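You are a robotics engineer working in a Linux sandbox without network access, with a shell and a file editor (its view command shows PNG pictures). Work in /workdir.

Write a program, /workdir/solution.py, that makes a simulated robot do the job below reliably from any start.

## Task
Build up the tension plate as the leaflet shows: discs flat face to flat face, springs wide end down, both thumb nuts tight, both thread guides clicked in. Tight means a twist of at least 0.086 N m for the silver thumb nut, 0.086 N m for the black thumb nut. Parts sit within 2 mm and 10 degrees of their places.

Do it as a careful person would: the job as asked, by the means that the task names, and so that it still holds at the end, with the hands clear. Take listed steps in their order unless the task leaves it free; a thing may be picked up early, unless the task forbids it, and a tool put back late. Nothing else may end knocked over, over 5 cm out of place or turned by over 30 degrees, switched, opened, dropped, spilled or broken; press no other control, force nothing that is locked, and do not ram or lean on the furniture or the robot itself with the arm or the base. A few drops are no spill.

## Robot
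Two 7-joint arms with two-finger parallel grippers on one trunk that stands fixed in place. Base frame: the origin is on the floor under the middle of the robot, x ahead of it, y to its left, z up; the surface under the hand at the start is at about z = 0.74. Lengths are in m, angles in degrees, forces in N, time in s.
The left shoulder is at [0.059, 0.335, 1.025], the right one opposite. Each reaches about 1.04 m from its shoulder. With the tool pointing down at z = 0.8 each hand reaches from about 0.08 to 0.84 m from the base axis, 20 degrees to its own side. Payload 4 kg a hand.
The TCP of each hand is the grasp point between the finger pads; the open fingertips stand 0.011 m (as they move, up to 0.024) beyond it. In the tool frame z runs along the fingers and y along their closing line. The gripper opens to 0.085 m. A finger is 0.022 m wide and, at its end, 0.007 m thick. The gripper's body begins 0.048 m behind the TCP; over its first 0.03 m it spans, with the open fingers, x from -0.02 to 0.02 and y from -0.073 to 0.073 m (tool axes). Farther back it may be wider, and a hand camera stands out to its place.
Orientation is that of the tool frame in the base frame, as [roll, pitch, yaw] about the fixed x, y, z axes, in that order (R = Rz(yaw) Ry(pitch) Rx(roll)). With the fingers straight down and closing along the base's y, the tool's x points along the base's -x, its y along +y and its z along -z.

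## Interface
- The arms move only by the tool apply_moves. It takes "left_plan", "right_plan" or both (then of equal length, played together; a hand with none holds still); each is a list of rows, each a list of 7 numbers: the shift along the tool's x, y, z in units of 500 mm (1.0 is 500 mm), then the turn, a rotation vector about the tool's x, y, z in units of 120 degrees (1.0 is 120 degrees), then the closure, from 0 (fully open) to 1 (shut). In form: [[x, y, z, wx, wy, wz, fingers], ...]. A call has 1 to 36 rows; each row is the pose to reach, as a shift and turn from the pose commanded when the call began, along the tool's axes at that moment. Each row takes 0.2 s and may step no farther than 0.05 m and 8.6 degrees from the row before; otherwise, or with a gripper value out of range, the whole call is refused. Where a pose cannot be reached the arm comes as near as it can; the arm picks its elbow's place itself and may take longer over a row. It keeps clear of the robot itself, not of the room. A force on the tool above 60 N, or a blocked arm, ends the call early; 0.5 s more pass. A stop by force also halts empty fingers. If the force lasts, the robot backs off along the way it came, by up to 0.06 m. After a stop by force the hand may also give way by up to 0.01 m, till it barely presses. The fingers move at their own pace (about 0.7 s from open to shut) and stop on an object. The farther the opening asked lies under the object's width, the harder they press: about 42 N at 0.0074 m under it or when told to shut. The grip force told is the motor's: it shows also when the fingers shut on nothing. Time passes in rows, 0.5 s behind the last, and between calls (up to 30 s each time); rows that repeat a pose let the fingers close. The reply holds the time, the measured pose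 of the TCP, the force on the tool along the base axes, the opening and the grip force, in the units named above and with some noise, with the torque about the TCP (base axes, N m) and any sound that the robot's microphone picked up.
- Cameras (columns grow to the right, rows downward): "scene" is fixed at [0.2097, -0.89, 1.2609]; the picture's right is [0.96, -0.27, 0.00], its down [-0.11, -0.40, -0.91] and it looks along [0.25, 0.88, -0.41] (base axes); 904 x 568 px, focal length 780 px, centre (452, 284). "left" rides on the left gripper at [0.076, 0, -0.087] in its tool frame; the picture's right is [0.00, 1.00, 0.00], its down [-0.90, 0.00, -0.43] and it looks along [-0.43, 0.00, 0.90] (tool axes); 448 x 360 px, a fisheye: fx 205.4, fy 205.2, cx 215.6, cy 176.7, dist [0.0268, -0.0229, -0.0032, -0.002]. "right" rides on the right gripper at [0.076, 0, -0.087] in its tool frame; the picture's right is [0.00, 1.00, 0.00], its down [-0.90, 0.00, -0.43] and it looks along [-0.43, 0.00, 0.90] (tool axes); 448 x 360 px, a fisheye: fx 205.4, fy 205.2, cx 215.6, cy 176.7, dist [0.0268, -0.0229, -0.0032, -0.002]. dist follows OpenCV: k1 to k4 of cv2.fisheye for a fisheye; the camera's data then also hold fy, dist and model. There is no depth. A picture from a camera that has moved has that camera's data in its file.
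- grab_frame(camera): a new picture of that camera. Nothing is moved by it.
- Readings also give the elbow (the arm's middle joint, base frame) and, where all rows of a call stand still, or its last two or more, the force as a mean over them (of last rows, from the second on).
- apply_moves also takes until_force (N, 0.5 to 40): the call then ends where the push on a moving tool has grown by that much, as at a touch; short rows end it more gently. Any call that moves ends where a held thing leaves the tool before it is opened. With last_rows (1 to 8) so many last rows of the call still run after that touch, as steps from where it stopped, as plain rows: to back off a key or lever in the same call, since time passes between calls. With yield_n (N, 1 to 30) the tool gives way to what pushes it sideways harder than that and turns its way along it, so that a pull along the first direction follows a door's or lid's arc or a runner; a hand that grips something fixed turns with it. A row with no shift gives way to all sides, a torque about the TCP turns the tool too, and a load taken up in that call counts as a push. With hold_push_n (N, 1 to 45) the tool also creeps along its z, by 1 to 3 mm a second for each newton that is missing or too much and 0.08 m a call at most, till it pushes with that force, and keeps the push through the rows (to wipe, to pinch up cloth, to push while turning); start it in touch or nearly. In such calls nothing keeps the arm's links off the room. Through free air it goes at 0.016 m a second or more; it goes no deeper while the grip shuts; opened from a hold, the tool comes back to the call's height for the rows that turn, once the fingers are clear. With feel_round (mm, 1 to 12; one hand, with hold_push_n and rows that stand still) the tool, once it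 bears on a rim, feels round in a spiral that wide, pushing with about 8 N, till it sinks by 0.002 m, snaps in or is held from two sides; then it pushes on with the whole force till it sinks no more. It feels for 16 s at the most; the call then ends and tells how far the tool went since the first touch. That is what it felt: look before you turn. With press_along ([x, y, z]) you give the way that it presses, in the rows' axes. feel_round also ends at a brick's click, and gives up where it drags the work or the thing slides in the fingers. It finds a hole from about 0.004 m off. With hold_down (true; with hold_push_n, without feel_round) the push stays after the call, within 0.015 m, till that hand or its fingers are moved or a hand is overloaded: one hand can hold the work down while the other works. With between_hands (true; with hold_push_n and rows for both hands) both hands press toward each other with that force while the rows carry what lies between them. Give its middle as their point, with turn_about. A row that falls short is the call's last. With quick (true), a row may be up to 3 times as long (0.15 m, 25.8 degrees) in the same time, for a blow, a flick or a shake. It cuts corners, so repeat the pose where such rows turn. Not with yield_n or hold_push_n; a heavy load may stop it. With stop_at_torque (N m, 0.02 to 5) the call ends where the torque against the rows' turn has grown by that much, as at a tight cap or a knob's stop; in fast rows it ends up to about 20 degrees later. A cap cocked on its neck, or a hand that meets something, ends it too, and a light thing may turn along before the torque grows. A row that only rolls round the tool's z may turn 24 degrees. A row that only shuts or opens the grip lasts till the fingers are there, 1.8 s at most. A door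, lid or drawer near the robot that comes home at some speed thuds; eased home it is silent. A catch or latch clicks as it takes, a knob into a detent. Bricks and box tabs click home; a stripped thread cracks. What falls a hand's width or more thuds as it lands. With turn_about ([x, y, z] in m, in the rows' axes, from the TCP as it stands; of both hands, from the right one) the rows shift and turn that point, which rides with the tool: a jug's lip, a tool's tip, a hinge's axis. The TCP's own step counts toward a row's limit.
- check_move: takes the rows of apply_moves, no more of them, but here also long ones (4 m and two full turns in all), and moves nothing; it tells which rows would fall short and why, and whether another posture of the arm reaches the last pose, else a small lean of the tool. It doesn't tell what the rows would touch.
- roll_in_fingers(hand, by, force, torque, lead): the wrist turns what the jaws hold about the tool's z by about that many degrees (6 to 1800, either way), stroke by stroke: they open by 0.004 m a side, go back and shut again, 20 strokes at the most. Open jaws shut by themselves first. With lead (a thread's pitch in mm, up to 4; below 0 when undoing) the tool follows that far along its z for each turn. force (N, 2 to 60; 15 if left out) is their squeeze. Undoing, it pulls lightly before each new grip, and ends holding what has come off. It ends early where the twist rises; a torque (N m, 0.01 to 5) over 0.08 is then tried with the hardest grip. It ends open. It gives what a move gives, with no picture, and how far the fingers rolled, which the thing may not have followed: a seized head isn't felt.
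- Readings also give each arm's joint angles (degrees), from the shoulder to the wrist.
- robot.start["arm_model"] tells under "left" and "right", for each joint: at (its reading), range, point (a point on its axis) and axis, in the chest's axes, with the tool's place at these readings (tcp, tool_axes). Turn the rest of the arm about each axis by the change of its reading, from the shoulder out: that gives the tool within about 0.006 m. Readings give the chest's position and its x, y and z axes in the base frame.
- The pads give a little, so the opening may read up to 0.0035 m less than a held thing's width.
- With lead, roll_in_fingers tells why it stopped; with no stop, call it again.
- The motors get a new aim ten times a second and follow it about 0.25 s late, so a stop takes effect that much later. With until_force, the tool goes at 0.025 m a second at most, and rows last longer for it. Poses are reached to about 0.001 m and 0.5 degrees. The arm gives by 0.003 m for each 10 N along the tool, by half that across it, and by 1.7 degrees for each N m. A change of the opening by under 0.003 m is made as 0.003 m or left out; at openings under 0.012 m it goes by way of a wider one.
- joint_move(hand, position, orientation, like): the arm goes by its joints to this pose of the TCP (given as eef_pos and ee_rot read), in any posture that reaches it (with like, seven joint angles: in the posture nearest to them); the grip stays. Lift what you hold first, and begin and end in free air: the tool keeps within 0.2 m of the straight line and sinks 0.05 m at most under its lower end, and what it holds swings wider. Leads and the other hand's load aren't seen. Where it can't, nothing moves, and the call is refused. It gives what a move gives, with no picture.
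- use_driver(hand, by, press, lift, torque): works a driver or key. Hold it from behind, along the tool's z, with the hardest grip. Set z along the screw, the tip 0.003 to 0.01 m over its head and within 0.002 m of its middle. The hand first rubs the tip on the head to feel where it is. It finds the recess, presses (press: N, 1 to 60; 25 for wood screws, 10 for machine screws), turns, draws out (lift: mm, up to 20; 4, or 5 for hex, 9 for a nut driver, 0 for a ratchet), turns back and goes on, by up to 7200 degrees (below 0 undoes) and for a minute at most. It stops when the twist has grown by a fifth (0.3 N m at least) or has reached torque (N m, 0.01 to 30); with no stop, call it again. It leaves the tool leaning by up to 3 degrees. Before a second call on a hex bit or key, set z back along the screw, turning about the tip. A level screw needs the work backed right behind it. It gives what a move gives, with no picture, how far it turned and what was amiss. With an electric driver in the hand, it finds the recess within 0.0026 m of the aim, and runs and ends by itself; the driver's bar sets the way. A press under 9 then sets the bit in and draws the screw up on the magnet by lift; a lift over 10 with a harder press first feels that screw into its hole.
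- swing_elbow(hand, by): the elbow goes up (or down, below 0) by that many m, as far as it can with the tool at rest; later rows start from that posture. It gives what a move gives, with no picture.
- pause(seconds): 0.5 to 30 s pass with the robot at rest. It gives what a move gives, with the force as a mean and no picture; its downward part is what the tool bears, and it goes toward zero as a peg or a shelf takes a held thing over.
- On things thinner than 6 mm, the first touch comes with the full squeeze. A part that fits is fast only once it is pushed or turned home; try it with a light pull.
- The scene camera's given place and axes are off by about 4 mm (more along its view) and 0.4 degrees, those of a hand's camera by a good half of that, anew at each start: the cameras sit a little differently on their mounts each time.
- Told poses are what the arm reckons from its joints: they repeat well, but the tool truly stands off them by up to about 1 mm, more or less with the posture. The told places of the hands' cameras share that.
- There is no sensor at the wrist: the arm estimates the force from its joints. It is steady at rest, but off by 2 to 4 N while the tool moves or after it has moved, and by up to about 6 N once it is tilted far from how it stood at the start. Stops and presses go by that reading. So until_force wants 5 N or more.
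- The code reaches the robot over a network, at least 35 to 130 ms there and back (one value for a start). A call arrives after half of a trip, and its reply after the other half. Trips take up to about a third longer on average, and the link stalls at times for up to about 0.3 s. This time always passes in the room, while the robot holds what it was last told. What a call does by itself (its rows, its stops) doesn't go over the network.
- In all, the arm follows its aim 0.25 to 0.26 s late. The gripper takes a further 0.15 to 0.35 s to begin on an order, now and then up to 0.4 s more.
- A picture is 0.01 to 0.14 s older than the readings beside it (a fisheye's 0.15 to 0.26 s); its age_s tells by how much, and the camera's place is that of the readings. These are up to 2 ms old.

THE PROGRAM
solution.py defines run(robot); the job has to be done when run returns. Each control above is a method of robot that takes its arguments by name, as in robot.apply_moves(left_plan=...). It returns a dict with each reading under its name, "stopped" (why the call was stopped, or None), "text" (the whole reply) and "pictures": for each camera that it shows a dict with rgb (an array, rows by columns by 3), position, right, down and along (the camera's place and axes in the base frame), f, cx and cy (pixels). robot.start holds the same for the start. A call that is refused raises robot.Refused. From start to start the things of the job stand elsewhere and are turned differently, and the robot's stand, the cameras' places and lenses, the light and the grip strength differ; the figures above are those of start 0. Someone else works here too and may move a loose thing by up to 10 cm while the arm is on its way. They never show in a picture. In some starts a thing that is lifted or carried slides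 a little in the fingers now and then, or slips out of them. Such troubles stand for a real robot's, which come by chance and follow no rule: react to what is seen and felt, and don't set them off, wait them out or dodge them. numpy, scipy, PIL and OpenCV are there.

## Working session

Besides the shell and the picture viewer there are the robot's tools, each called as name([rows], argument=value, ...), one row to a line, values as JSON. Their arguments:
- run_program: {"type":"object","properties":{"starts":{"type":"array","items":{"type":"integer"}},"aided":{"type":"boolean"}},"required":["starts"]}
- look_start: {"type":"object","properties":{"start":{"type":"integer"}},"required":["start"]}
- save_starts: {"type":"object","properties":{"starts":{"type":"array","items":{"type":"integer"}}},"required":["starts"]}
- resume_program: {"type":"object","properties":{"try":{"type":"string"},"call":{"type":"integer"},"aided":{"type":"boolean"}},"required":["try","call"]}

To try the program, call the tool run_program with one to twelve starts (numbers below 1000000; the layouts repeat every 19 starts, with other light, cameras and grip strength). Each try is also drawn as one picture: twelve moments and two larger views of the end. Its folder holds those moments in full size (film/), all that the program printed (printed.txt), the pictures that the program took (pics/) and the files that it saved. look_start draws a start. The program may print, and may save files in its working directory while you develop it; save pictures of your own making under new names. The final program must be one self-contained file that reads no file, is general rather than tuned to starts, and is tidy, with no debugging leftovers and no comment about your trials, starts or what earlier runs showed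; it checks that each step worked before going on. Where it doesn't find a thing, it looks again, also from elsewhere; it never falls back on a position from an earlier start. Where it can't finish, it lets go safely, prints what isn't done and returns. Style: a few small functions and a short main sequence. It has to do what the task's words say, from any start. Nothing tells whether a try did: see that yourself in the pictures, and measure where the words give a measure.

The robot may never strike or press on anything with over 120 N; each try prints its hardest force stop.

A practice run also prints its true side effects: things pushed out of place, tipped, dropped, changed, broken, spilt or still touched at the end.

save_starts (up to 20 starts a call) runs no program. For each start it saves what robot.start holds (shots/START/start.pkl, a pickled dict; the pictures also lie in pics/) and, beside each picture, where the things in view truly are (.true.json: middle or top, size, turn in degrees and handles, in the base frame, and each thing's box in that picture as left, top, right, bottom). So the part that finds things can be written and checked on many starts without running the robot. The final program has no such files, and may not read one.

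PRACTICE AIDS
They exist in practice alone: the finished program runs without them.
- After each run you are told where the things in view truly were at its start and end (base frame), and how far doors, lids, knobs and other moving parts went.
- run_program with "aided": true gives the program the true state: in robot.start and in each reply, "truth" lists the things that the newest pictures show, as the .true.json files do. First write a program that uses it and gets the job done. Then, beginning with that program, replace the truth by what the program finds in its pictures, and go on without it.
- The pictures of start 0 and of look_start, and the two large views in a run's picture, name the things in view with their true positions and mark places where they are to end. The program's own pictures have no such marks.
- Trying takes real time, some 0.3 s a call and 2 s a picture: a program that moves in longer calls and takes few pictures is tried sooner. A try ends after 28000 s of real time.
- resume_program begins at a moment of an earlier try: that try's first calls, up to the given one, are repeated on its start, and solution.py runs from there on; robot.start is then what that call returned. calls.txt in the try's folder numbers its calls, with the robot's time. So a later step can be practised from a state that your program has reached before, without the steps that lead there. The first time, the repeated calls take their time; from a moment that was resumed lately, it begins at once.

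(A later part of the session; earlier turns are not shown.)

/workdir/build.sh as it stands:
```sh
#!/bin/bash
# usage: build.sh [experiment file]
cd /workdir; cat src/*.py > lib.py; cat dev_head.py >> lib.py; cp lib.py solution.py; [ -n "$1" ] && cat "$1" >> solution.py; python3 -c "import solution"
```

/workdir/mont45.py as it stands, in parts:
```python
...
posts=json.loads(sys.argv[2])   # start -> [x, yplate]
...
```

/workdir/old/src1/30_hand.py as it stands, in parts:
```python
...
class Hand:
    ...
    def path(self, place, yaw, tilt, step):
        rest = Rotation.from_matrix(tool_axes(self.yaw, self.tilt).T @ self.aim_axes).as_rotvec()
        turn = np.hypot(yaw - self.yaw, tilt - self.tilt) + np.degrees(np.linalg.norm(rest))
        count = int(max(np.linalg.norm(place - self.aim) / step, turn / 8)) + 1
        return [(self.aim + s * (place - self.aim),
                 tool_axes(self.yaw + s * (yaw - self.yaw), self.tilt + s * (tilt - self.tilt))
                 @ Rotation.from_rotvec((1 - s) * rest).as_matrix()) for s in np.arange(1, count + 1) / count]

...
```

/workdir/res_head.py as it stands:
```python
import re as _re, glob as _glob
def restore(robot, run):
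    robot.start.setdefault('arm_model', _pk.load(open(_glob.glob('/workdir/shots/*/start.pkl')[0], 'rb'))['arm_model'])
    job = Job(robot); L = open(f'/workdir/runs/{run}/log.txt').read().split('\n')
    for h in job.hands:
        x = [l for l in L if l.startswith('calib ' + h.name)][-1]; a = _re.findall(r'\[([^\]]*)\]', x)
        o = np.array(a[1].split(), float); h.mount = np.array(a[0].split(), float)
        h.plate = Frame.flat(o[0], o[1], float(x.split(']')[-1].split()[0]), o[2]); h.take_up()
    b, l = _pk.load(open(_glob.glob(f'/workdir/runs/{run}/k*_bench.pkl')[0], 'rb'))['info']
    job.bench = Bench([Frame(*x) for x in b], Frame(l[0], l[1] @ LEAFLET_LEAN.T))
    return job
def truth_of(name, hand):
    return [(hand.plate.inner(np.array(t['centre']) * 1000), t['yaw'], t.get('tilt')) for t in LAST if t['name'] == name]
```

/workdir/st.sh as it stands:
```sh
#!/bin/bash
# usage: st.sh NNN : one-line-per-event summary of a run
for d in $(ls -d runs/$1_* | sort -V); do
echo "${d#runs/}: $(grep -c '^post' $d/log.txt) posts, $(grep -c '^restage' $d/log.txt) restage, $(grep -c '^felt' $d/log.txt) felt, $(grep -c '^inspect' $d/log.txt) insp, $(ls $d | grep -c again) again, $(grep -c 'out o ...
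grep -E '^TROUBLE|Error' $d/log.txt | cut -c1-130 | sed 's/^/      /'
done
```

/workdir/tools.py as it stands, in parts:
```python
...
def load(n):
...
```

View /workdir/mont_045.png

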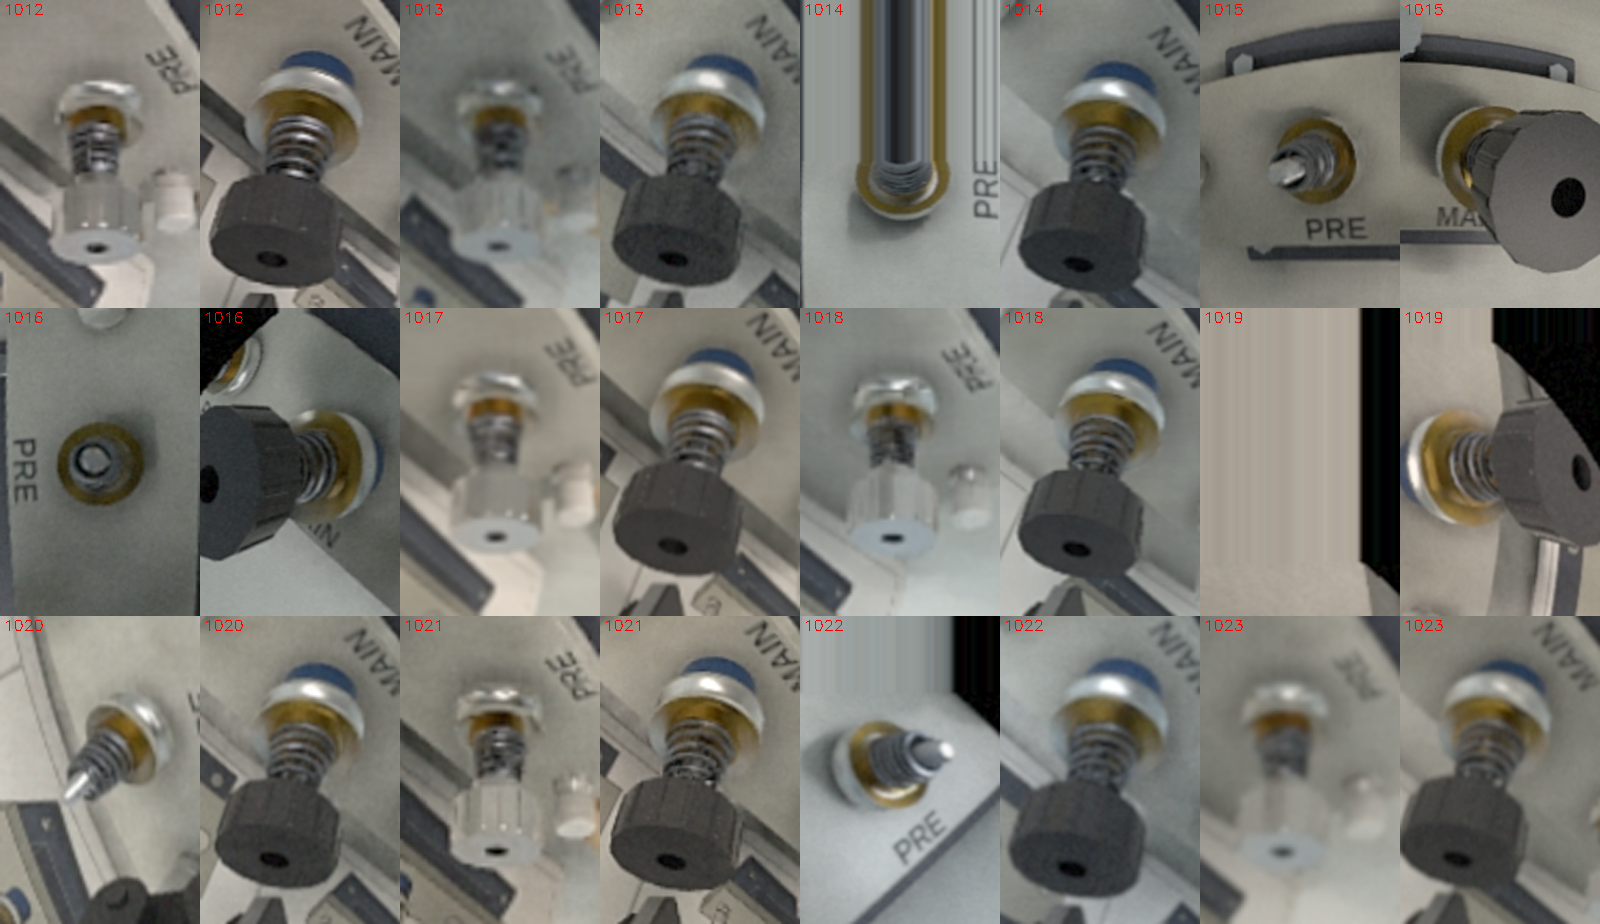

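```bash
cd /workdir && grep -n "STEPS" -A14 solution.py | sed -n 1,30p; grep -n "def overview" -A22 solution.py; cat > seq45.py <<'E'
import sys, json, glob, os, numpy as np
run=sys.argv[1]; posts=json.loads(sys.argv[2])
for s,(x,y) in posts.items():
    d=f'runs/{run}_start{s}/pics'
    fs=sorted([f for f in glob.glob(d+'/*.json') if 'scene' not in f], key=lambda f:int(os.path.basename(f).split('_')[0]))
    out=[]
    for f in fs:
        c=json.load(open(f)); p=(np.array(c['position'])-[x,y,.74])*1000; a=np.array(c['along'])
        n=int(os.path.basename(f).split('_')[0]); h=f.split('_')[-1][0]
        if abs(a[2]+0.567)<0.012 and p[2]<180 and abs(p[0])<140 and abs(p[1])<200: t='P'
        elif p[2]>255: t='O'
        else: t='.'
        out.append((t,n,h))
    g=[]
    for t,n,h in out:
        if g and g[-1][0]==t and (t!='P' or (n-g[-1][3]<=6 and g[-1][2]<3)): g[-1][2]+=1; g[-1][3]=n
        else: g.append([t,n,1,n,h])
    print(s,'P',sum(k[0]=='P' for k in g),'O',sum(k[0]=='O' and k[2]>3 for k in g),' '.join((f'P{k[4]}@{k[1]}' if k[0]=='P' else f'[O{k[2]}@{k[1]}]' if k[0]=='O' else f'{k[2]}') for k in g))
E
echo '{"1012":[0.43,0.1],"1013":[0.58,0],"1014":[0.53,-0.05],"1015":[0.53,0.1],"1016":[0.58,-0.05],"1017":[0.48,0],"1018":[0.48,-0.05],"1019":[0.53,-0.05],"1020":[0.53,-0.05],"1021":[0.43,0.05],"1022":[0.53,-0.1],"1023":[0.48,-0.05]}' > p45.json; python3 seq45.py 045 "$(cat p45.json)"; sed -i 's/fs\[-6:\]/fs[-3:]/' mont45.py; python3 mont45.py 045 "$(cat p45.json)"
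```

```text
1099:STEPS = [Step(SPACER, 39, MAIN), Step(GUIDE, 39, RIGHT_HOLE), Step(GUIDE, 39, LEFT_HOLE),
1100-         Step(WHITE_FELT, 36.5, PRE), Step(RED_FELT, 46.5, MAIN),
1101-         Step(LARGE_DISC, 48.5, MAIN, -1), Step(SMALL_DISC, 38.5, PRE, -1),
1102-         Step(SMALL_DISC, 43, PRE), Step(LARGE_DISC, 53, MAIN),
1103-         Step(LARGE_SEAT, 55, MAIN), Step(SMALL_SEAT, 45, PRE),
1104-         Step(SMALL_SPRING, 54.5, PRE), Step(LARGE_SPRING, 66.5, MAIN),
1105-         Step(BLACK_NUT, 83.5, MAIN), Step(SILVER_NUT, 69.5, PRE)]
1106-
1107-
1108-def fitting_options(hand, part, step):
1109-    """Ways to take a part from which it can be fitted at once."""
1110-    if part.kind is GUIDE and abs(part.axis[2]) < 0.3:
1111-        return guide_options(hand, part) if hand.side * step.post.y > 0 else []
1112-    upright = part.axis[2] * step.sense if part.kind.two_ended else abs(part.axis[2])
1113-    offsets = (0,) if part.kind in NUTS + [GUIDE] else (0, -2.5, 2.5)
--
1394:        self.todo, self.bench, self.turn = list(STEPS), None, 0
1395-        self.spare, self.inspected, self.failed, self.post_views = [], [], [], {}
1396-        self.mishaps = Trouble, robot.Refused
1397-
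1398-    def attempt(self, action, *arguments):
1399-        """Runs an action; gives what went wrong in it, or None."""
1400-        try:
1401-            action(*arguments)
1402-        except self.mishaps as mishap:
1403-            return mishap
1404-
1405-    def hands_for(self, place):
1406-        """The hands that work at a place, the nearer first."""
1407-        hands = [hand for hand in self.hands if hand.side * place[1] > -150]
1013:def overview(hand, turn):
1014-    """Views of the table on this hand's side; each turn has its own stations."""
1015-    yaw, ahead, aside = ((90, 0, 0), (120, -25, 45), (65, 10, -45))[turn % 3]
1016-    views, stations = [], [Pose(np.array([x + ahead, (y + aside) * hand.side, 150.0]), yaw * hand.side)
1017-                           for x, row in ((10, 1), (-130, -1)) for y in (-40, 100, 240, 380, 500)[::row]]
1018-    hand.other.park()
1019-    hand.park()
1020-    hand.follow(detour(hand.pose, stations[0]))
1021-    hand.opening = FULL_OPEN
1022-    for pose in stations:
1023-        hand.follow([pose])
1024-        views.append(hand.look())
1025-    return views
1026-
1027-
1028-def straight_options(hand, part, offsets):
1029-    """Ways to take a standing part from straight above."""
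1030-    depths = [4.5, 3.8, 3.1, 2.4, -2] if part.kind in DISCS else np.arange(part.kind.depth, 0.9, -0.7)
1031-    return [(abs(yaw - 90) / 20 + 2 * abs(offset) + 3 * (depths[0] - depth), (yaw * hand.side, 0), offset, depth)
1032-            for yaw, offset, depth in product(range(0, 271, 15), offsets, depths)]
1033-
1034-
1035-def heading(axis):
1012 P 21 O 1 [O4@0] 38 Pr@126 4 Pr@156 24 Pr@241 Pr@247 4 Pr@288 24 Pr@378 Pl@387 8 Pl@452 Pl@461 4 Pl@494 4 Pr@526 4 Pr@558 4 Pl@593 4 Pl@626 4 Pr@660 4 Pr@693 4 Pl@727 8 Pl@827 4 Pr@858 8 Pr@927 4 Pl@967
1013 P 20 O 1 [O4@0] 38 Pr@127 4 Pr@164 Pr@170 4 Pr@209 Pl@218 4 Pl@247 24 Pl@333 Pl@339 4 Pl@374 4 Pr@409 4 Pr@443 4 Pl@476 4 Pl@509 4 Pr@542 4 Pr@575 4 Pl@608 4 Pl@642 4 Pr@675 4 Pr@719 4 Pl@760
1014 P 19 O 1 [O4@0] 38 Pr@128 4 Pr@163 Pr@170 8 Pr@238 Pl@246 4 Pl@287 Pl@294 4 Pl@331 4 Pr@367 4 Pr@398 4 Pl@431 4 Pl@467 4 Pr@499 4 Pr@532 4 Pl@566 4 Pl@603 4 Pr@636 4 Pr@679 4 Pl@720
1015 P 19 O 1 [O4@0] 38 Pr@126 4 Pr@162 Pr@168 4 Pr@219 Pl@229 4 Pl@270 Pl@277 4 Pl@311 4 Pr@344 4 Pr@376 4 Pl@409 4 Pl@443 4 Pr@472 4 Pr@505 4 Pl@539 4 Pl@571 4 Pr@602 4 Pr@645 4 Pl@694
1016 P 19 O 1 [O4@0] 38 Pr@127 4 Pr@161 Pr@168 8 Pr@233 Pl@241 4 Pl@282 Pl@288 4 Pl@323 4 Pr@358 4 Pr@391 4 Pl@425 4 Pl@458 4 Pr@490 4 Pr@523 4 Pl@555 4 Pl@587 4 Pr@622 4 Pr@665 4 Pl@709
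1017 P 19 O 1 [O4@0] 38 Pr@127 4 Pr@167 Pr@173 8 Pr@239 Pl@247 8 Pl@306 Pl@313 4 Pl@347 4 Pr@379 4 Pr@413 4 Pl@447 4 Pl@480 4 Pr@512 4 Pr@545 4 Pl@577 4 Pl@608 4 Pr@642 8 Pr@708 4 Pl@748
1018 P 20 O 1 [O4@0] 38 Pr@128 4 Pr@164 Pr@170 8 Pr@243 Pl@252 4 Pl@283 28 Pl@395 Pl@401 4 Pl@436 4 Pr@470 4 Pr@500 4 Pl@534 4 Pl@567 4 Pr@600 4 Pr@634 4 Pl@668 4 Pl@702 4 Pr@734 4 Pr@774 4 Pl@815
1019 P 19 O 1 [O4@0] 38 Pr@127 4 Pr@164 Pr@170 4 Pr@209 Pl@218 8 Pl@278 Pl@284 4 Pl@320 4 Pr@355 4 Pr@387 4 Pl@420 4 Pl@455 4 Pr@487 4 Pr@520 4 Pl@553 4 Pl@587 4 Pr@621 4 Pr@664 4 Pl@705
1020 P 20 O 1 [O4@0] 38 Pr@127 4 Pr@161 Pr@168 4 Pr@197 28 Pr@312 Pl@321 4 Pl@364 Pl@370 4 Pl@404 4 Pr@436 4 Pr@469 4 Pl@500 4 Pl@535 4 Pr@567 4 Pr@600 4 Pl@632 4 Pl@664 4 Pr@697 4 Pr@742 4 Pl@782
1021 P 21 O 1 [O4@0] 38 Pr@128 4 Pr@164 Pr@170 8 Pr@233 Pl@242 4 Pl@283 Pl@290 4 Pl@323 4 Pr@357 4 Pr@389 4 Pl@423 4 Pl@456 4 Pr@488 4 Pr@523 4 Pl@558 32 Pl@703 24 Pl@783 4 Pr@816 4 Pr@858 4 Pl@886 32 Pl@1039
1022 P 19 O 1 [O4@0] 38 Pr@128 4 Pr@164 Pr@170 4 Pr@209 Pl@218 4 Pl@254 Pl@260 4 Pl@295 4 Pr@329 4 Pr@362 4 Pl@395 4 Pl@428 4 Pr@462 4 Pr@495 4 Pl@528 4 Pl@560 56 Pr@742 4 Pr@785 4 Pl@828
1023 P 20 O 1 [O4@0] 38 Pr@127 4 Pr@163 Pr@169 4 Pr@197 28 Pr@310 Pl@319 4 Pl@354 Pl@360 4 Pl@395 4 Pr@430 4 Pr@464 4 Pl@497 4 Pl@533 4 Pr@564 4 Pr@597 4 Pl@629 4 Pl@661 4 Pr@693 4 Pr@735 4 Pl@778
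```

View /workdir/mont_045.png

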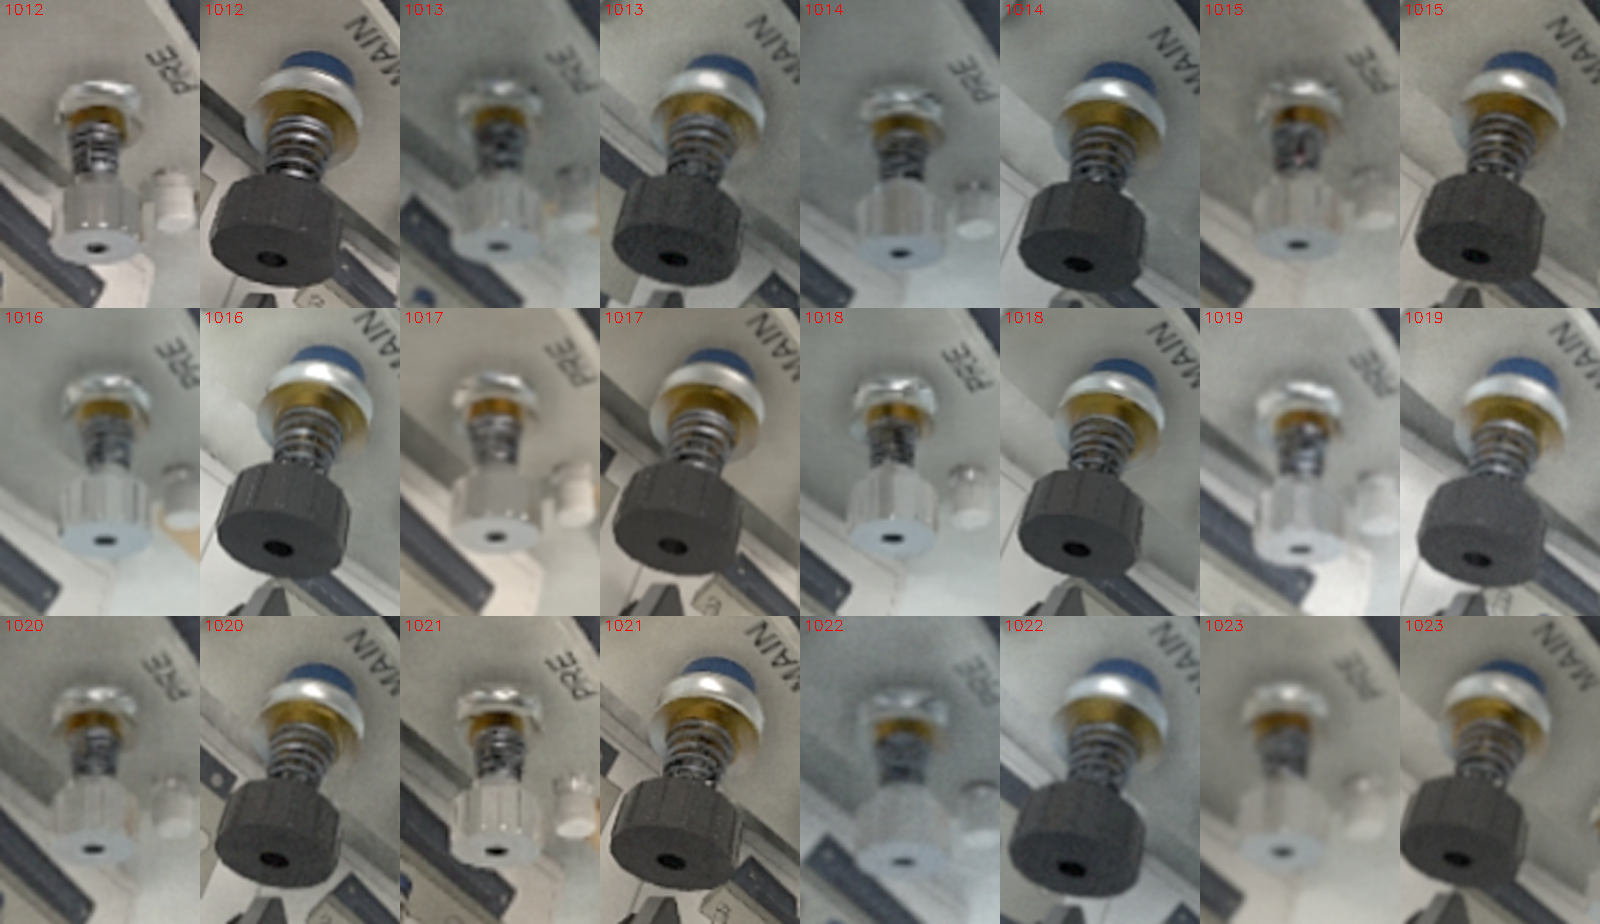

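```bash
cd /workdir && for r in 039 040 041; do ./st.sh $r; done 2>/dev/null | grep -E 'TROUBLE|start' | awk '/start/{s=$1} /TROUBLE/{print s,$0}' | cut -c1-150; sed -n 1108,1290p solution.py
```

```text
039_start62:       TROUBLE the right hand did not get there (out of reach)
039_start62:       TROUBLE the fingers met something beside the small beehive spring
039_start62:       TROUBLE the small beehive spring was not reached
039_start62:       TROUBLE the small beehive spring at the pre-tension post did not go on
039_start67:       TROUBLE the right hand did not get there (stopped in row 6 (right hand): the held thing left the tool; the commanded pose is now t
039_start76:       TROUBLE the right hand did not get there (stopped in row 7 (right hand): the held thing left the tool; the commanded pose is now t
039_start78:       TROUBLE the small beehive spring at the pre-tension post did not go on
039_start87:       TROUBLE the fingers did not close on the thread guide
039_start87:       TROUBLE the fingers did not close on the thread guide
039_start87:       TROUBLE the fingers did not close on the thread guide
039_start87:       TROUBLE the fingers met something beside the thread guide
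039_start87:       TROUBLE the silver thumb nut was not reached
040_start81:       TROUBLE the right hand did not get there (out of reach)
040_start100:       TROUBLE the right hand did not get there (out of reach)
040_start106:       TROUBLE the fingers did not close on the thread guide
040_start106:       TROUBLE the fingers did not close on the thread guide
040_start106:       TROUBLE the fingers did not close on the thread guide
040_start110:       TROUBLE the large beehive spring turned in the fingers
040_start113:       TROUBLE the left hand did not get there (stopped in row 22 (left hand): the held thing left the tool; the commanded pose is now th
040_start125:       TROUBLE the right hand did not get there (stopped in row 18 (right hand): the held thing left the tool; the commanded pose is now 
041_start119:       TROUBLE the right hand did not get there (out of reach)
041_start119:       TROUBLE the small tension disc turned in the fingers
041_start119:       TROUBLE the left hand did not get there (stopped in row 12 (left hand): the held thing left the tool; the commanded pose is now th
041_start129:       TROUBLE the right hand did not get there (stopped in row 3 (right hand): the held thing left the tool; the commanded pose is now t
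041_start163:       TROUBLE the right hand did not get there (stopped in row 8 (right hand): the held thing left the tool; the commanded pose is now t
041_start163:       TROUBLE the left hand did not get there (stopped in row 6 (left hand): the held thing left the tool; the commanded pose is now the
def fitting_options(hand, part, step):
    """Ways to take a part from which it can be fitted at once."""
    if part.kind is GUIDE and abs(part.axis[2]) < 0.3:
        return guide_options(hand, part) if hand.side * step.post.y > 0 else []
    upright = part.axis[2] * step.sense if part.kind.two_ended else abs(part.axis[2])
    offsets = (0,) if part.kind in NUTS + [GUIDE] else (0, -2.5, 2.5)
    return straight_options(hand, part, offsets) if upright > 0.99 else []


def approach(hand, bench, part, grip):
    """Brings the open fingers round the part; tells whether the arm reaches there."""
    if over := travel(hand, bench, grip.above, grip.opening):
        hand.line_up(grip.above)
        if hand.lower(grip.pose):
            return True
    touched = hand.reply["stopped"]
    if over:
        hand.follow([grip.above])
    if touched:
        raise Trouble(f"the hand met something on its way to the {part.kind.name}")
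    hand.park()
    return False


def pick(hand, part, grip):
    """Shuts the fingers round the part and lifts it clear; tells whether they caught it."""
    if grip.pinched:
        hand.pinch(grip.width)
        place = grip.pose.place - UP * (grip.pose.place[2] - fingertip(grip.width) - part.rims[:, 2].min())
    else:
        hand.fingers(0)
        place = hand.tool.origin
    held = part.into(Frame(place, grip.pose.frame.axes))
    askew, give = 0.37 < abs(held.axis[1]) < 0.95, 2.8 if grip.pinched else 4
    if not (5 < hand.width < grip.opening - 3 if askew else grip.width - give < hand.width < grip.width + 1.5):
        hand.fingers(grip.opening)
        hand.follow([grip.above])
        return False
    squared = [0, 1, 0] if abs(held.axis[1]) > 0.7 else [1, 0, 1]
    hand.held, hand.held_width = Part(part.kind, held.centre * [1, 0, 1], unit(held.axis * squared)), hand.width
    if not hand.pull(grip.above, 20):
        raise Trouble(f"the {part.kind.name} did not come up with the fingers")
    hand.check_hold()
    return True


def carrying(hand, centre, yaw, tilt):
    """The pose that brings the middle of the held part to a place."""
    return Pose(centre - Pose(np.zeros(3), yaw, tilt).frame.outer(hand.held.centre), yaw, tilt)


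def carrying_ways(hand, bench, end):
    """Ways to a pose with the held part, as lists of corners: low ones where there is room, then a high one."""
    def at(pose, height):
        return pose.moved(UP * (height - pose.place[2]))

    def clear(pose):
        points = pose.frame.outer(np.vstack([hand_points(round(hand.width), round(hand.width)), hand.held.rims]))
        return points[:, 2].min() > TALLEST_PART and bench.gap(points).min() > 9
    front = replace(end, place=np.minimum(end.place, [-70, np.inf, np.inf]))
    for height in (75, 105):
        last = max(height, end.place[2])
        corners = [at(hand.pose, height), at(front, height), at(front, last), at(end, last)]
        if all(clear(pose) for a, b in zip(corners, corners[1:]) for pose in line(a, b, 12)):
            yield corners + [end]
    yield detour(hand.pose, end)


def carry(hand, bench, end, onward):
    """Takes the held part to a pose by the lowest way that lets the hand go onward; tells whether there was one."""
    way = next((way for way in carrying_ways(hand, bench, end) if hand.reaches(way + onward)), None)
    if way:
        hand.go(*way)
    return bool(way)


def retreat(pose):
    back = pose.moved(-30 * pose.frame.axes[:, 2])
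    return [back, back.moved(UP * 20)]


def release(hand, play=4):
    """Opens the fingers a little and draws them back."""
    hand.fingers(hand.width + 2 * play)
    hand.held = None
    hand.follow(retreat(hand.pose), 15)


def free_places(bench):
    """Places on the table with room all round, those in front of the plate's middle first."""
    table = grid(range(-170, 41, 10), range(-300, 301, 10), [0])
    places = sorted(table, key=lambda place: np.hypot(place[0] + 100, 1.5 * place[1]))
    around = np.vstack([ring(radius, 4) for radius in (1, 15, 32)])[::3]
    return (place for place in places if bench.gap(place + around).min() > 3.9)


def set_down(hand, bench, step):
    """Lays the held part on a free place, as nearly as can be the way that the step wants it."""
    held, width = hand.held, hand.width
    tilt = np.clip(laying_tilt(held.kind, held.axis, step.sense), *LAYING_TILTS)

    def awkward(yaw):
        lying = heading(Pose(None, yaw, tilt).frame.axes @ held.axis)
        astray = abs((lying - 110 * np.sign(step.post.y)) % 360 - 180)
        return abs(yaw - 90 * hand.side) + 3 * (held.kind is GUIDE) * max(astray, 50)
    yaws = sorted(hand.side * np.arange(0, 271, 15), key=awkward)[:7]
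    for place, yaw in product(islice(free_places(bench), 0, 80, 4), yaws):
        pose = carrying(hand, place, yaw, tilt)
        fingers = pose.frame.outer(hand_points(round(width), round(width) + 8))
        pose = pose.moved(UP * max(0.2 - held.out_of(pose.frame).rims[:, 2].min(), 1 - fingers[:, 2].min()))
        roomy = room(bench, pose, width, width + 12) > 0.5
        if roomy and carry(hand, bench, pose.moved(UP * 20), [pose] + retreat(pose)):
            hand.lower(pose)
            laid = held.out_of(hand.tool)
            release(hand)
            bench.parts.append(replace(laid, score=1))
            return
    raise Trouble(f"no free place was found for the {held.kind.name}")


def unload(hand, bench, step):
    """Lays down the held part; fingers that are shut on something fast, or on something unknown, just open."""
    if hand.held and hand.pull(hand.pose.moved(UP * 30), 12):
        set_down(hand, bench, step)
    elif hand.width > hand.opening + 1:
        release(hand)


def shifts_to_room(bench, part):
    """Level shifts that a part is free to make, those first that end with the most room around and above it."""
    least = min(bench.gap(part.rims).min(), 0) - 1
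    funnel = part.centre + np.vstack([ring(25, 0)[::5], ring(55, 30)[::12], ring(90, 90)[::18]])
    shifts = [about("z", yaw) @ [length, 0, 0] for yaw, length in product(range(0, 360, 15), (25, 50, 90))]
    free = [shift for shift in shifts if part.centre[0] + shift[0] > -170
            and all(bench.gap(part.rims + share * shift).min() > least for share in np.linspace(0, 1, 20))]
    return sorted(free, key=lambda shift: np.linalg.norm(shift) / 10 - bench.gap(funnel + shift).clip(None, 5).sum())


def shove(hand, bench, part):
    """Pushes a part that can't be taken toward more room with the shut fingertips; gives its shift, or None."""
    stances = sorted(product(hand.side * np.arange(0, 271, 30), range(-45, 46, 15), (0, -20, 20)),
                     key=lambda a: abs(a[0] - 90 * hand.side) / 10 + abs(a[1]) + abs(a[2]))
    for shift, angles, aside in product(shifts_to_room(bench, part)[:8], stances, (0, -0.3, 0.3)):
        points, way = Pose(np.zeros(3), *angles).frame.outer(hand_points(0, 0)), unit(shift)
        tip = points[points[:, 2] < points[:, 2].min() + 3]
        behind = part.centre - way * (part.pillar[2] + 14) + aside * part.kind.width * np.cross(UP, way) - tip.mean(0)
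        start = Pose(np.r_[behind[:2], part.rims[:, 2].min() + 1.5 - tip[:, 2].min()], *angles)
        end = start.moved(shift + 8 * way)
        poses = [start, *line(start, end, 8), *line(start, retreat(start)[0], 8), *retreat(start), *retreat(end)]
        roomy = all(room(bench, pose, 0, 0) > 0.7 for pose in poses)
        if roomy and hand.reaches(detour(hand.pose, start) + [end] + retreat(end)):
            if travel(hand, bench, retreat(start)[0], 0) and hand.lower(start, 6):
                hand.lower(end, 6)
            hand.follow(retreat(hand.pose), 15)
            return shift


def bring_over(hand, bench, step, yaws=(90, 105, 120, 75, 135, 180)):
    """Carries the held part upright to just over its post or hole; gives the pose that has its foot at the mouth."""
    mouth = np.array([step.post.x, step.post.y, step.post.top + step.kind.height / 2])
    tilt = standing_tilt(step.kind, hand.held.axis, step.sense)
    for prepare in (hand.get_ready, hand.park):
        prepare()
        hand.check_hold()
        for level in (carrying(hand, mouth, yaw * hand.side, tilt) for yaw in yaws):
            above, low = level.moved(UP * 18), level.moved(UP * -8)
            roomy = room(bench, level, hand.width, hand.width + 10, mouth) > 4
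            if roomy and carry(hand, bench, above, [low] + retreat(low)):
                hand.line_up(level.moved(UP * 4))
                hand.check_hold()
                return level
    raise Trouble(f"the {step.post.name} is out of the {hand.name} hand's reach")


def sink(hand, step, level, depth, least):
    """Lowers the held part that far, feeling round wherever it catches before the least depth."""
    for _ in range(4):
        hand.lower(replace(hand.pose, place=np.r_[hand.pose.place[:2], level.place[2] - depth]), 8)
        if hand.held and level.place[2] - hand.tool.origin[2] < least:
            hand.feel_round()
        hand.check_hold()
        if level.place[2] - hand.tool.origin[2] >= least:
            return
```

```bash
cd /workdir && sed -n 225,400p solution.py; cat mkres.sh; cat dev_head.py | head -80
```

```text
    def drawn_back(pose):
        return Pose(np.minimum(raised(pose).place, [-20, np.inf, np.inf]), pose.yaw)
    return [raised(start), drawn_back(start), drawn_back(end), raised(end), end]


def fingertip(opening):
    """How far the fingertips stand beyond the TCP."""
    return np.sqrt(57.15 ** 2 - (opening / 2 - 5.7) ** 2) - 32.7


class Hand:
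    """One arm with its gripper and camera, moved by poses in the plate's frame as this arm reckons it."""

    def __init__(self, robot, name):
        self.robot, self.name, self.side = robot, name, SIDES[name]
        self.reply, self.opening, self.other = robot.start, FULL_OPEN, None
        self.held, self.held_width = None, 0
        self.mount, self.plate = np.zeros(6), Frame.flat(*ROUGH_PLATE)
        self.take_up()

    def read(self, key):
        return self.reply[f"{self.name}_{key}"]

    @property
    def tool(self):
        return Frame(self.plate.inner(np.multiply(self.read("eef_pos"), 1000)),
                     self.plate.axes.T @ about("xyz", self.read("ee_rot")))

    @property
    def width(self):
        return 1000 * self.read("width")

    def take_up(self):
        """Starts over from the measured pose where the commanded one is no longer known."""
        self.aim, self.settled = self.tool, 0
        near = self.side * (135 - self.read("joint angles")[6])
        yaw, pitch, lean = Rotation.from_matrix(self.aim.axes * [-1, 1, -1]).as_euler("ZYX", degrees=True)
        self.pose = Pose(self.aim.origin, near + (yaw - near + 180) % 360 - 180, -pitch, lean)

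    def call(self, control, **arguments):
        self.reply = getattr(self.robot, control)(hand=self.name, **arguments)
        self.take_up()
        return self.reply

    def plan(self, poses):
        closure = float(np.clip(1 - self.opening / FULL_OPEN, 0, 1))
        turns = Rotation.from_matrix([self.aim.axes.T @ pose.frame.axes for pose in poses]).as_rotvec(degrees=True)
        return {f"{self.name}_plan": [[*(self.aim.inner(pose.place) / 500), *(turn / 120), closure]
                                      for pose, turn in zip(poses, turns)]}

    def play(self, poses, **options):
        """Runs the poses as one call and tells whether the last was reached."""
        self.reply = self.robot.apply_moves(**self.plan(poses), **options)
        if "left the tool" in (self.reply["stopped"] or "") or self.width < 1.5:
            self.held = None
        goal, tool = poses[-1].frame, self.tool
        miss, twist = tool.origin - goal.origin, Rotation.from_matrix(tool.axes @ goal.axes.T).as_rotvec(degrees=True)
        off, gentle = max(np.linalg.norm(miss), 2 * np.linalg.norm(twist)), "until_force" in options
        cut_short = self.reply["stopped"] or "out of reach" in self.reply["text"]
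        if cut_short or "hold_push_n" in options or (off > 3 and not gentle):
            self.take_up()
        else:
            self.settled += 1
            share = 0 if off > 3 else 1 / min(self.settled + 1, 6)
            self.aim = Frame(goal.origin + share * miss, rotation(share * twist) @ goal.axes)
            self.pose = poses[-1]
        return not self.reply["stopped"] and off < (3 if gentle else 7)

    def follow(self, corners, step=40, **options):
        """Moves from corner to corner, coming to rest at each; tells whether the last was reached."""
        poses, start = [self.pose], self.pose
        for corner in corners:
            if sum(start.apart(corner)) > 0.01:
                poses += line(start, corner, step) + [corner]
            start = corner
        calls = [poses[k:k + 22] for k in range(0, len(poses), 22)]
        return all(self.play(rows + rows[-1:] * 2, **options) for rows in calls)

    def go(self, *corners, step=40):
        if not self.follow(corners, step):
            raise Trouble(f"the {self.name} hand did not get there ({self.reply['stopped'] or 'out of reach'})")

    def line_up(self, pose):
        """Goes to a pose near by, and makes up for what it misses it by sideways."""
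        for _ in range(3):
            self.go(pose, step=10)
            if np.linalg.norm((self.tool.origin - pose.place)[:2]) < 0.7:
                return
            self.take_up()

    def lower(self, pose, force=9):
        """Moves gently and tells whether it got there without meeting that force."""
        return self.follow([pose], 4, until_force=force)

    def pull(self, pose, force):
        """Pulls gently and tells whether the part came along; one that stays against that force counts as put down."""
        self.lower(pose, force)
        if self.reply["stopped"]:
            self.held = None
        return bool(self.held)

    def check_hold(self):
        if not self.held:
            raise Trouble(f"a part slipped out of the {self.name} hand")
        if abs(self.width - self.held_width) > 3:
            raise Trouble(f"the {self.held.kind.name} turned in the fingers")

    def feel_round(self):
        """Presses the held part down and feels round for the place where it sinks."""
        self.play([self.pose] * 3, hold_push_n=6, feel_round=3, press_along=list(-UP @ self.aim.axes))

    def reaches(self, corners):
        self.other.park()
        poses = [p for a, b in zip([self.pose] + corners, corners) for p in (a.toward(b, 0.34), a.toward(b, 0.67), b)]
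        return "every row is in reach" in self.robot.check_move(**self.plan(poses))["text"]

    def fingers(self, opening):
        self.opening = opening
        self.play([self.pose] * 3)

    def pinch(self, width):
        """Shuts gently with the fingertips pressed down, to catch a rim that lies flat, and lifts a little."""
        self.lower(self.pose.moved(UP * -10), 6)
        self.play([self.pose] * 3, hold_push_n=14)
        self.opening = width - 4
        self.play([self.pose] * 6, hold_push_n=14)
        self.follow([self.pose.moved(UP * 16)], 3)
        self.take_up()
        self.play([self.pose] * 3)

    def look(self):
        picture = self.robot.grab_frame(camera=self.name)["pictures"][self.name]
        return View(picture, about("xyz", self.read("ee_rot")), self.mount, self.plate)

    def rest_pose(self, out):
        return Pose(self.plate.inner([320, out * self.side, 1000]), 20.0 * self.side)

    def tool_at(self, angles):
        """Where the tool would be in the base frame at these joint angles."""
        model = self.robot.start["arm_model"][self.name]
        tool = Frame(np.array(model["tcp"]), np.transpose(model["tool_axes"]))
        for point, axis, turn in list(zip(model["point"], model["axis"], np.subtract(angles, model["at"])))[::-1]:
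            joint = rotation(np.multiply(axis, turn))
            tool = Frame(point + joint @ (tool.origin - point), joint @ tool.axes)
        chest = Frame(np.array(self.reply["chest position"]), np.transpose(self.reply["chest axes"]))
        return Frame(1000 * chest.outer(tool.origin), chest.axes @ tool.axes)

    def move_joints(self, tool, like):
        angles = Rotation.from_matrix(tool.axes).as_euler("xyz", degrees=True)
        self.call("joint_move", position=list(tool.origin / 1000), orientation=list(angles), like=like)

    def set_posture(self, out):
        """Brings the arm into its working posture, this far to its side; a wrist bent back is first made straight."""
        roll, bend, turn = self.read("joint angles")[4:]
        for wrist in ([roll, -10, turn], [0, 10, 130]) if bend < 0 else ():
            self.move_joints(self.tool_at(STRAIGHT_ARM + wrist), STRAIGHT_ARM + wrist)
        rest = self.rest_pose(out).frame
        self.move_joints(Frame(self.plate.outer(rest.origin), self.plate.axes @ rest.axes), WORKING_POSTURE)

    def park(self):
        """Takes the hand up and out of the way, and undoes whatever posture the arm has drifted into."""
        rest = self.rest_pose(400)
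        if np.linalg.norm(self.pose.place - rest.place) > 5:
            any(self.follow(detour(self.pose, rest)) for _ in range(3))
            with suppress(self.robot.Refused):
                self.set_posture(400)

    def get_ready(self):
        """Has the other hand out of the way and this one's wrist bent the usual way."""
        self.other.park()
        if self.read("joint angles")[5] < 0:
            self.park()


# ---------------------------------------------------------------- the plate, the boards and the leaflet
#!/bin/bash
# usage: mkres.sh RUN FIRSTSTEP NSTEPS : experiment that goes on with the job from a resumed moment
cat res_head.py > expr.py; cat >> expr.py <<EOT
def run(robot):
    robot = Spy(robot); job = restore(robot, '$1'); job.todo = STEPS[$2:]
    for h in job.hands: h.opening = h.width
    job.bench.pillars += [Part(s.kind, s.place, UP).pillar for s in STEPS[:$2]]
    job.look_again()
    for _ in range($3):
        LOG("=====", job.todo[0])
        if t := job.attempt(job.do, job.todo[0]): print(t); break
        job.todo.pop(0)
EOT
./build.sh expr.py

import pickle as _pk, time as _time, traceback as _tb
np.set_printoptions(precision=2, suppress=True, linewidth=200)
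_LOGF = []
def LOG(*a):
    if not _LOGF: _LOGF.append(open("log.txt", "a"))
    print(*a, file=_LOGF[0], flush=True)
TRUTH = {}
LAST = []
class Spy:
    def __init__(s, r): s.r, s.start, s.Refused, s.n = r, r.start, r.Refused, 0
    def __getattr__(s, k):
        def f(**kw):
            s.n += 1; t = _time.time()
            r = getattr(s.r, k)(**kw)
            for th in r.get("truth", []) or []: TRUTH[th["name"], tuple(th["centre"])] = th
            if r.get("truth"): LAST[:] = r["truth"]
            h = kw.get("hand") or ("left" if "left_plan" in kw else "right" if "right_plan" in kw else None)
            o = {a: b for a, b in kw.items() if "plan" not in a and a not in ("hand", "position", "orientation", "like", "press_along")}
            if k == "grab_frame": LOG(f"#{s.n} look", kw["camera"])
            elif h and h + "_eef_pos" in r:
                known = ("time", "left_", "right_", "chest", "left joints", "right joints")
                extra = " | ".join(l for l in r["text"].split("\n") if not l.startswith(known))
                LOG(f"#{s.n} t={r['time']} {k[:5]} {h[0]} n={len(kw.get(h+'_plan',[]))}", o or "", r[h + "_eef_pos"], r[h + "_ee_rot"], "F", r[h + "_force"], "w", r[h + "_width"], r[h + "_grip_force"], "j", [round(a) for a in r[h + "_joint angles"]], extra)
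            else: LOG(f"#{s.n}", k, o, r["text"][:300].replace("\n", " | "))
            return r
        return f
def DUMP(name, obj): _pk.dump(obj, open(name + ".pkl", "wb"))
def RAW(views): return [(v.picture, v.tool, v.eye, v.axes) for v in views]
_KEPT = [0]
def KEEP(tag, info, views):
    _KEPT[0] += 1
    DUMP(f"k{_KEPT[0]:03d}_{tag}", dict(info=info if tag != "bench" else ([(b.origin, b.axes) for b in info[0]], (info[1].frame.origin, info[1].frame.axes)), views=RAW(views), truth=list(LAST)))
if "run" in globals():
    _run = run
    def run(robot):
        try: _run(Spy(robot))
        except Exception: LOG(_tb.format_exc()); print(_tb.format_exc()[-200:])
        import resource; LOG("END cpu", _time.process_time(), "MB", resource.getrusage(0).ru_maxrss / 1000)
```

```bash
cd /workdir && cat > calls45.py <<'E'
import sys,glob,os
def show(s,pic):
    d=f'runs/045_start{s}'
    L=[l.split() for l in open(d+'/calls.txt')]
    fs=sorted([int(os.path.basename(f).split('_')[0]) for f in glob.glob(d+'/pics/*.json') if 'scene' not in f and not os.path.basename(f).startswith('000')])
    g=[i for i,l in enumerate(L) if l[3]=='grab_frame']
    i=g[fs.index(pic)]
    k=fs.index(pic); j=g[k-1]
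    print(s,pic,'call',L[i][0],'prev pic',fs[k-1],'call',L[j][0],':',' '.join(f"{L[m][0]}{L[m][3][0]}{float(L[m][1])-float(L[m-1][1]):.1f}" for m in range(j+1,i+1)))
for s,p in [(1012,156),(1012,288),(1013,247),(1018,283),(1020,197),(1023,197),(1021,558),(1021,703),(1021,886),(1022,742),(1014,287),(1015,219)]: show(s,p)
E
python3 calls45.py
```

```text
1012 156 call 130 prev pic 143 call 119 : 120c0.8 121a2.0 122a4.1 123a1.2 124a2.7 125a1.5 126a2.5 127a2.0 128a6.3 129a3.9 130g0.0
1012 288 call 251 prev pic 263 call 229 : 230c1.9 231a1.9 232a6.4 233a3.3 234a1.2 235a2.7 236a1.5 237a2.8 238c0.1 239c0.1 240a5.3 241a3.0 242c0.1 243c0.1 244a5.3 245a2.5 246a1.6 247a2.5 248a1.8 249a5.3 250a2.0 251g0.0
1013 247 call 211 prev pic 233 call 199 : 200c4.6 201a2.0 202a4.4 203a1.2 204a2.8 205a1.8 206a1.5 207a1.6 208a2.0 209a6.2 210a3.4 211g0.0
1018 283 call 242 prev pic 267 call 228 : 229c11.4 230a2.0 231a5.9 232a1.9 233a1.1 234a2.8 235a1.8 236a1.8 237a1.6 238a5.4 239a2.0 240j0.8 241a3.7 242g0.0
1020 197 call 166 prev pic 183 call 154 : 155c2.4 156a4.1 157a1.2 158a2.8 159a1.8 160a2.8 161c0.3 162a3.5 163a4.6 164j1.6 165a3.5 166g0.1
1023 197 call 166 prev pic 184 call 155 : 156c1.6 157a3.4 158a1.2 159a2.7 160a1.8 161a1.8 162a1.6 163a1.9 164a6.2 165a3.0 166g0.1
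1021 558 call 504 prev pic 538 call 485 : 486c0.6 487a2.0 488a3.1 489a1.2 490a1.7 491a1.5 492a2.8 493a1.1 494a2.8 495c0.1 496a3.5 497a1.7 498a2.8 499a1.5 500a2.6 501a1.5 502a6.2 503a1.3 504g0.1
1021 703 call 646 prev pic 642 call 585 : 586c0.7 587c0.1 588c0.1 589c0.0 590c0.1 591c0.0 592c0.1 593c0.1 594c0.0 595c0.1 596c0.0 597c0.1 598c0.1 599c0.0 600c0.1 601c0.1 602c0.0 603c0.1 604c0.0 605c0.3 606c0.1 607c0.0 608c0.1 609c0.1 610c0.0 611c0.1 612c0.0 613c0.1 614c0.1 615c0.0 616c0.1 617c0.1 618c0.0 619c0.1 620c0.0 621c0.1 622c0.1 623c0.0 624c0.1 625c0.0 626c0.1 627c0.1 628c0.0 629c0.1 630c0.1 631c0.0 632c0.1 633c0.1 634c0.5 635c0.0 636a2.8 637a1.1 638a2.8 639a1.1 640a2.8 641c0.1 642a2.9 643a1.8 644a6.3 645a1.6 646g0.0
1021 886 call 823 prev pic 874 call 811 : 812c1.3 813a2.0 814a5.7 815a1.1 816a1.6 817a2.8 818a1.7 819a1.9 820a1.9 821a6.4 822a1.1 823g0.1
1022 742 call 684 prev pic 724 call 666 : 667c0.8 668a2.7 669a1.1 670a2.9 671a1.6 672a2.8 673c0.2 674a3.8 675a1.8 676a1.6 677a1.6 678a2.8 679a1.6 680a2.6 681a5.2 682j1.7 683a3.5 684g0.1
1014 287 call 248 prev pic 262 call 225 : 226c1.8 227a6.2 228a2.9 229a1.2 230a2.7 231a1.8 232a2.7 233a6.2 234a1.1 235j0.9 236c0.1 237a5.6 238a1.8 239a1.7 240a2.0 241a1.5 242a2.4 243a3.7 244a1.6 245a3.5 246a1.7 247a3.8 248g0.1
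1015 219 call 186 prev pic 184 call 156 : 157c1.8 158a2.0 159a6.1 160a3.2 161a1.1 162a2.8 163a1.7 164a2.8 165c0.1 166c0.0 167c0.1 168a5.4 169a3.7 170a1.8 171a1.9 172a1.6 173a2.5 174a5.8 175a3.1 176j6.0 177j9.2 178j3.5 179a4.5 180a1.5 181a3.6 182a1.8 183a1.6 184a5.3 185a1.4 186g0.0
```

```bash
cd /workdir && cat > solution.py <<'E'
def run(robot):
    keep = [l for l in robot.start["text"].split("\n") if not any(k in l for k in ("joint", "elbow", "chest", "torque"))]
    print(" | ".join(keep)[:600])
E
```

```text
(no output)
```

resume_program(try="045_start1023", call=160)

```text
start 1023: the program ran to its end; ended at 291 s after 0 calls; force stops 0; side effects: none; picture: runs/046_start1023/film.png
truly, at the start (base frame, m): white felt washer middle [0.328, 0.3, 0.762], turned 100.0 degrees; small tension disc middle [0.338, 0.245, 0.759], turned 100.0 degrees; small tension disc middle [0.347, 0.19, 0.762], turned 100.0 degrees; small spring seat middle [0.357, 0.135, 0.762], turned 100.0 degrees; blue spacer barrel middle [0.55, -0.306, 0.745], turned 15.0 degrees; red felt washer middle [0.368, -0.266, 0.762], turned 106.0 degrees; large tension disc middle [0.384, -0.32, 0.759], turned 106.0 degrees; large tension disc middle [0.399, -0.374, 0.762], turned 106.0 degrees; large spring seat middle [0.414, -0.428, 0.762], turned 106.0 degrees; large beehive spring middle [0.331, -0.041, 0.749], turned 29.0 degrees; silver thumb nut middle [0.582, 0.213, 0.748], turned 10.0 degrees; thread guide middle [0.436, -0.18, 0.747], turned 50.0 degrees; black thumb nut middle [0.413, 0.034, 0.748], turned -42.0 degrees; thread guide middle [0.295, 0.019, 0.747], turned -129.0 degrees; leaflet middle [0.634, -0.05, 0.887], turned -90.0 degrees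; peg board middle [0.42, -0.339, 0.752], turned -74.0 degrees
truly, at the end (base frame, m): white felt washer middle [0.328, 0.3, 0.762], turned 100.0 degrees; small tension disc middle [0.338, 0.245, 0.759], turned 100.0 degrees; small tension disc middle [0.347, 0.19, 0.762], turned 100.0 degrees; small spring seat middle [0.357, 0.135, 0.762], turned 100.0 degrees; blue spacer barrel middle [0.48, -0.082, 0.779], turned 23.0 degrees; red felt washer middle [0.368, -0.266, 0.762], turned 106.0 degrees; large tension disc middle [0.384, -0.32, 0.759], turned 106.0 degrees; large tension disc middle [0.399, -0.374, 0.762], turned 106.0 degrees; large spring seat middle [0.414, -0.428, 0.762], turned 106.0 degrees; large beehive spring middle [0.331, -0.041, 0.749], turned 29.0 degrees; silver thumb nut middle [0.582, 0.213, 0.748], turned 10.0 degrees; thread guide middle [0.378, -0.163, 0.747], turned -48.0 degrees; black thumb nut middle [0.413, 0.034, 0.748], turned -42.0 degrees; thread guide middle [0.295, 0.019, 0.747], turned -129.0 degrees; peg board middle [0.42, -0.339, 0.752], turned -74.0 degrees; leaflet middle [0.634, -0.05, 0.887], turned -90.0 degrees
time: 290.5 | left_eef_pos: [0.32, 0.4001, 1.0] | left_ee_rot: [-179.9, -0.1, -159.9] | left_force: [-0.7, -0.5, -1.7] | left_mean force: [-0.71, -0.6, -1.72] | left_width: 0.0852 | left_grip_force: 0.2 | right_eef_pos: [0.4451, -0.1693, 0.7671] | right_ee_rot: [180.0, 24.7, 52.1] | right_force: [1.0, 0.8, 1.6] | right_mean force: [1.09, 0.84, 1.51] | right_width: 0.0 | right_grip_force: 18.7
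```

resume_program(try="045_start1013", call=205)

```text
start 1013: the program ran to its end; ended at 378 s after 0 calls; force stops 0; side effects: none; picture: runs/047_start1013/film.png
truly, at the start (base frame, m): white felt washer middle [0.493, 0.313, 0.762], turned 103.0 degrees; small tension disc middle [0.506, 0.258, 0.759], turned 103.0 degrees; small tension disc middle [0.519, 0.204, 0.762], turned 103.0 degrees; small spring seat middle [0.532, 0.149, 0.762], turned 103.0 degrees; small beehive spring middle [0.579, 0.316, 0.757], turned 138.0 degrees; blue spacer barrel middle [0.627, -0.344, 0.745], turned -112.0 degrees; red felt washer middle [0.499, -0.204, 0.762], turned 90.0 degrees; large tension disc middle [0.499, -0.26, 0.759], turned 90.0 degrees; large tension disc middle [0.499, -0.316, 0.762], turned 90.0 degrees; large spring seat middle [0.499, -0.372, 0.762], turned 90.0 degrees; large beehive spring middle [0.582, -0.138, 0.749], turned -155.0 degrees; silver thumb nut middle [0.413, 0.097, 0.748], turned -166.0 degrees; thread guide middle [0.491, 0.067, 0.747], turned -35.0 degrees; black thumb nut middle [0.417, -0.288, 0.748], turned -23.0 degrees; thread guide middle [0.4, -0.016, 0.747], turned -24.0 degrees; peg board middle [0.529, -0.288, 0.752], turned -90.0 degrees
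truly, at the end (base frame, m): white felt washer middle [0.493, 0.313, 0.762], turned 103.0 degrees; small tension disc middle [0.506, 0.258, 0.759], turned 103.0 degrees; small tension disc middle [0.519, 0.204, 0.762], turned 103.0 degrees; small spring seat middle [0.532, 0.149, 0.762], turned 103.0 degrees; small beehive spring middle [0.579, 0.316, 0.757], turned 138.0 degrees; blue spacer barrel middle [0.579, -0.033, 0.779], turned -113.0 degrees; red felt washer middle [0.499, -0.204, 0.762], turned 90.0 degrees; large tension disc middle [0.499, -0.26, 0.759], turned 90.0 degrees; large tension disc middle [0.499, -0.316, 0.762], turned 90.0 degrees; large spring seat middle [0.499, -0.372, 0.762], turned 90.0 degrees; large beehive spring middle [0.582, -0.138, 0.749], turned -155.0 degrees; silver thumb nut middle [0.413, 0.097, 0.748], turned -166.0 degrees; thread guide middle [0.463, 0.019, 0.747], turned 44.0 degrees; black thumb nut middle [0.417, -0.288, 0.748], turned -23.0 degrees; thread guide middle [0.58, -0.082, 0.779], turned -90.0 degrees; peg board middle [0.542, 0.238, 0.752], turned -77.0 degrees
time: 377.9 | left_eef_pos: [0.5026, 0.0594, 0.7671] | left_ee_rot: [179.9, 25.0, -36.7] | left_force: [0.0, 2.1, 0.9] | left_mean force: [0.01, 2.08, 0.93] | left_width: 0.0 | left_grip_force: 18.4 | right_eef_pos: [0.3198, -0.4, 0.9999] | right_ee_rot: [-180.0, 0.0, 160.1] | right_force: [1.4, -1.9, 0.5] | right_mean force: [1.44, -1.91, 0.53] | right_width: 0.0853 | right_grip_force: 0.1
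```

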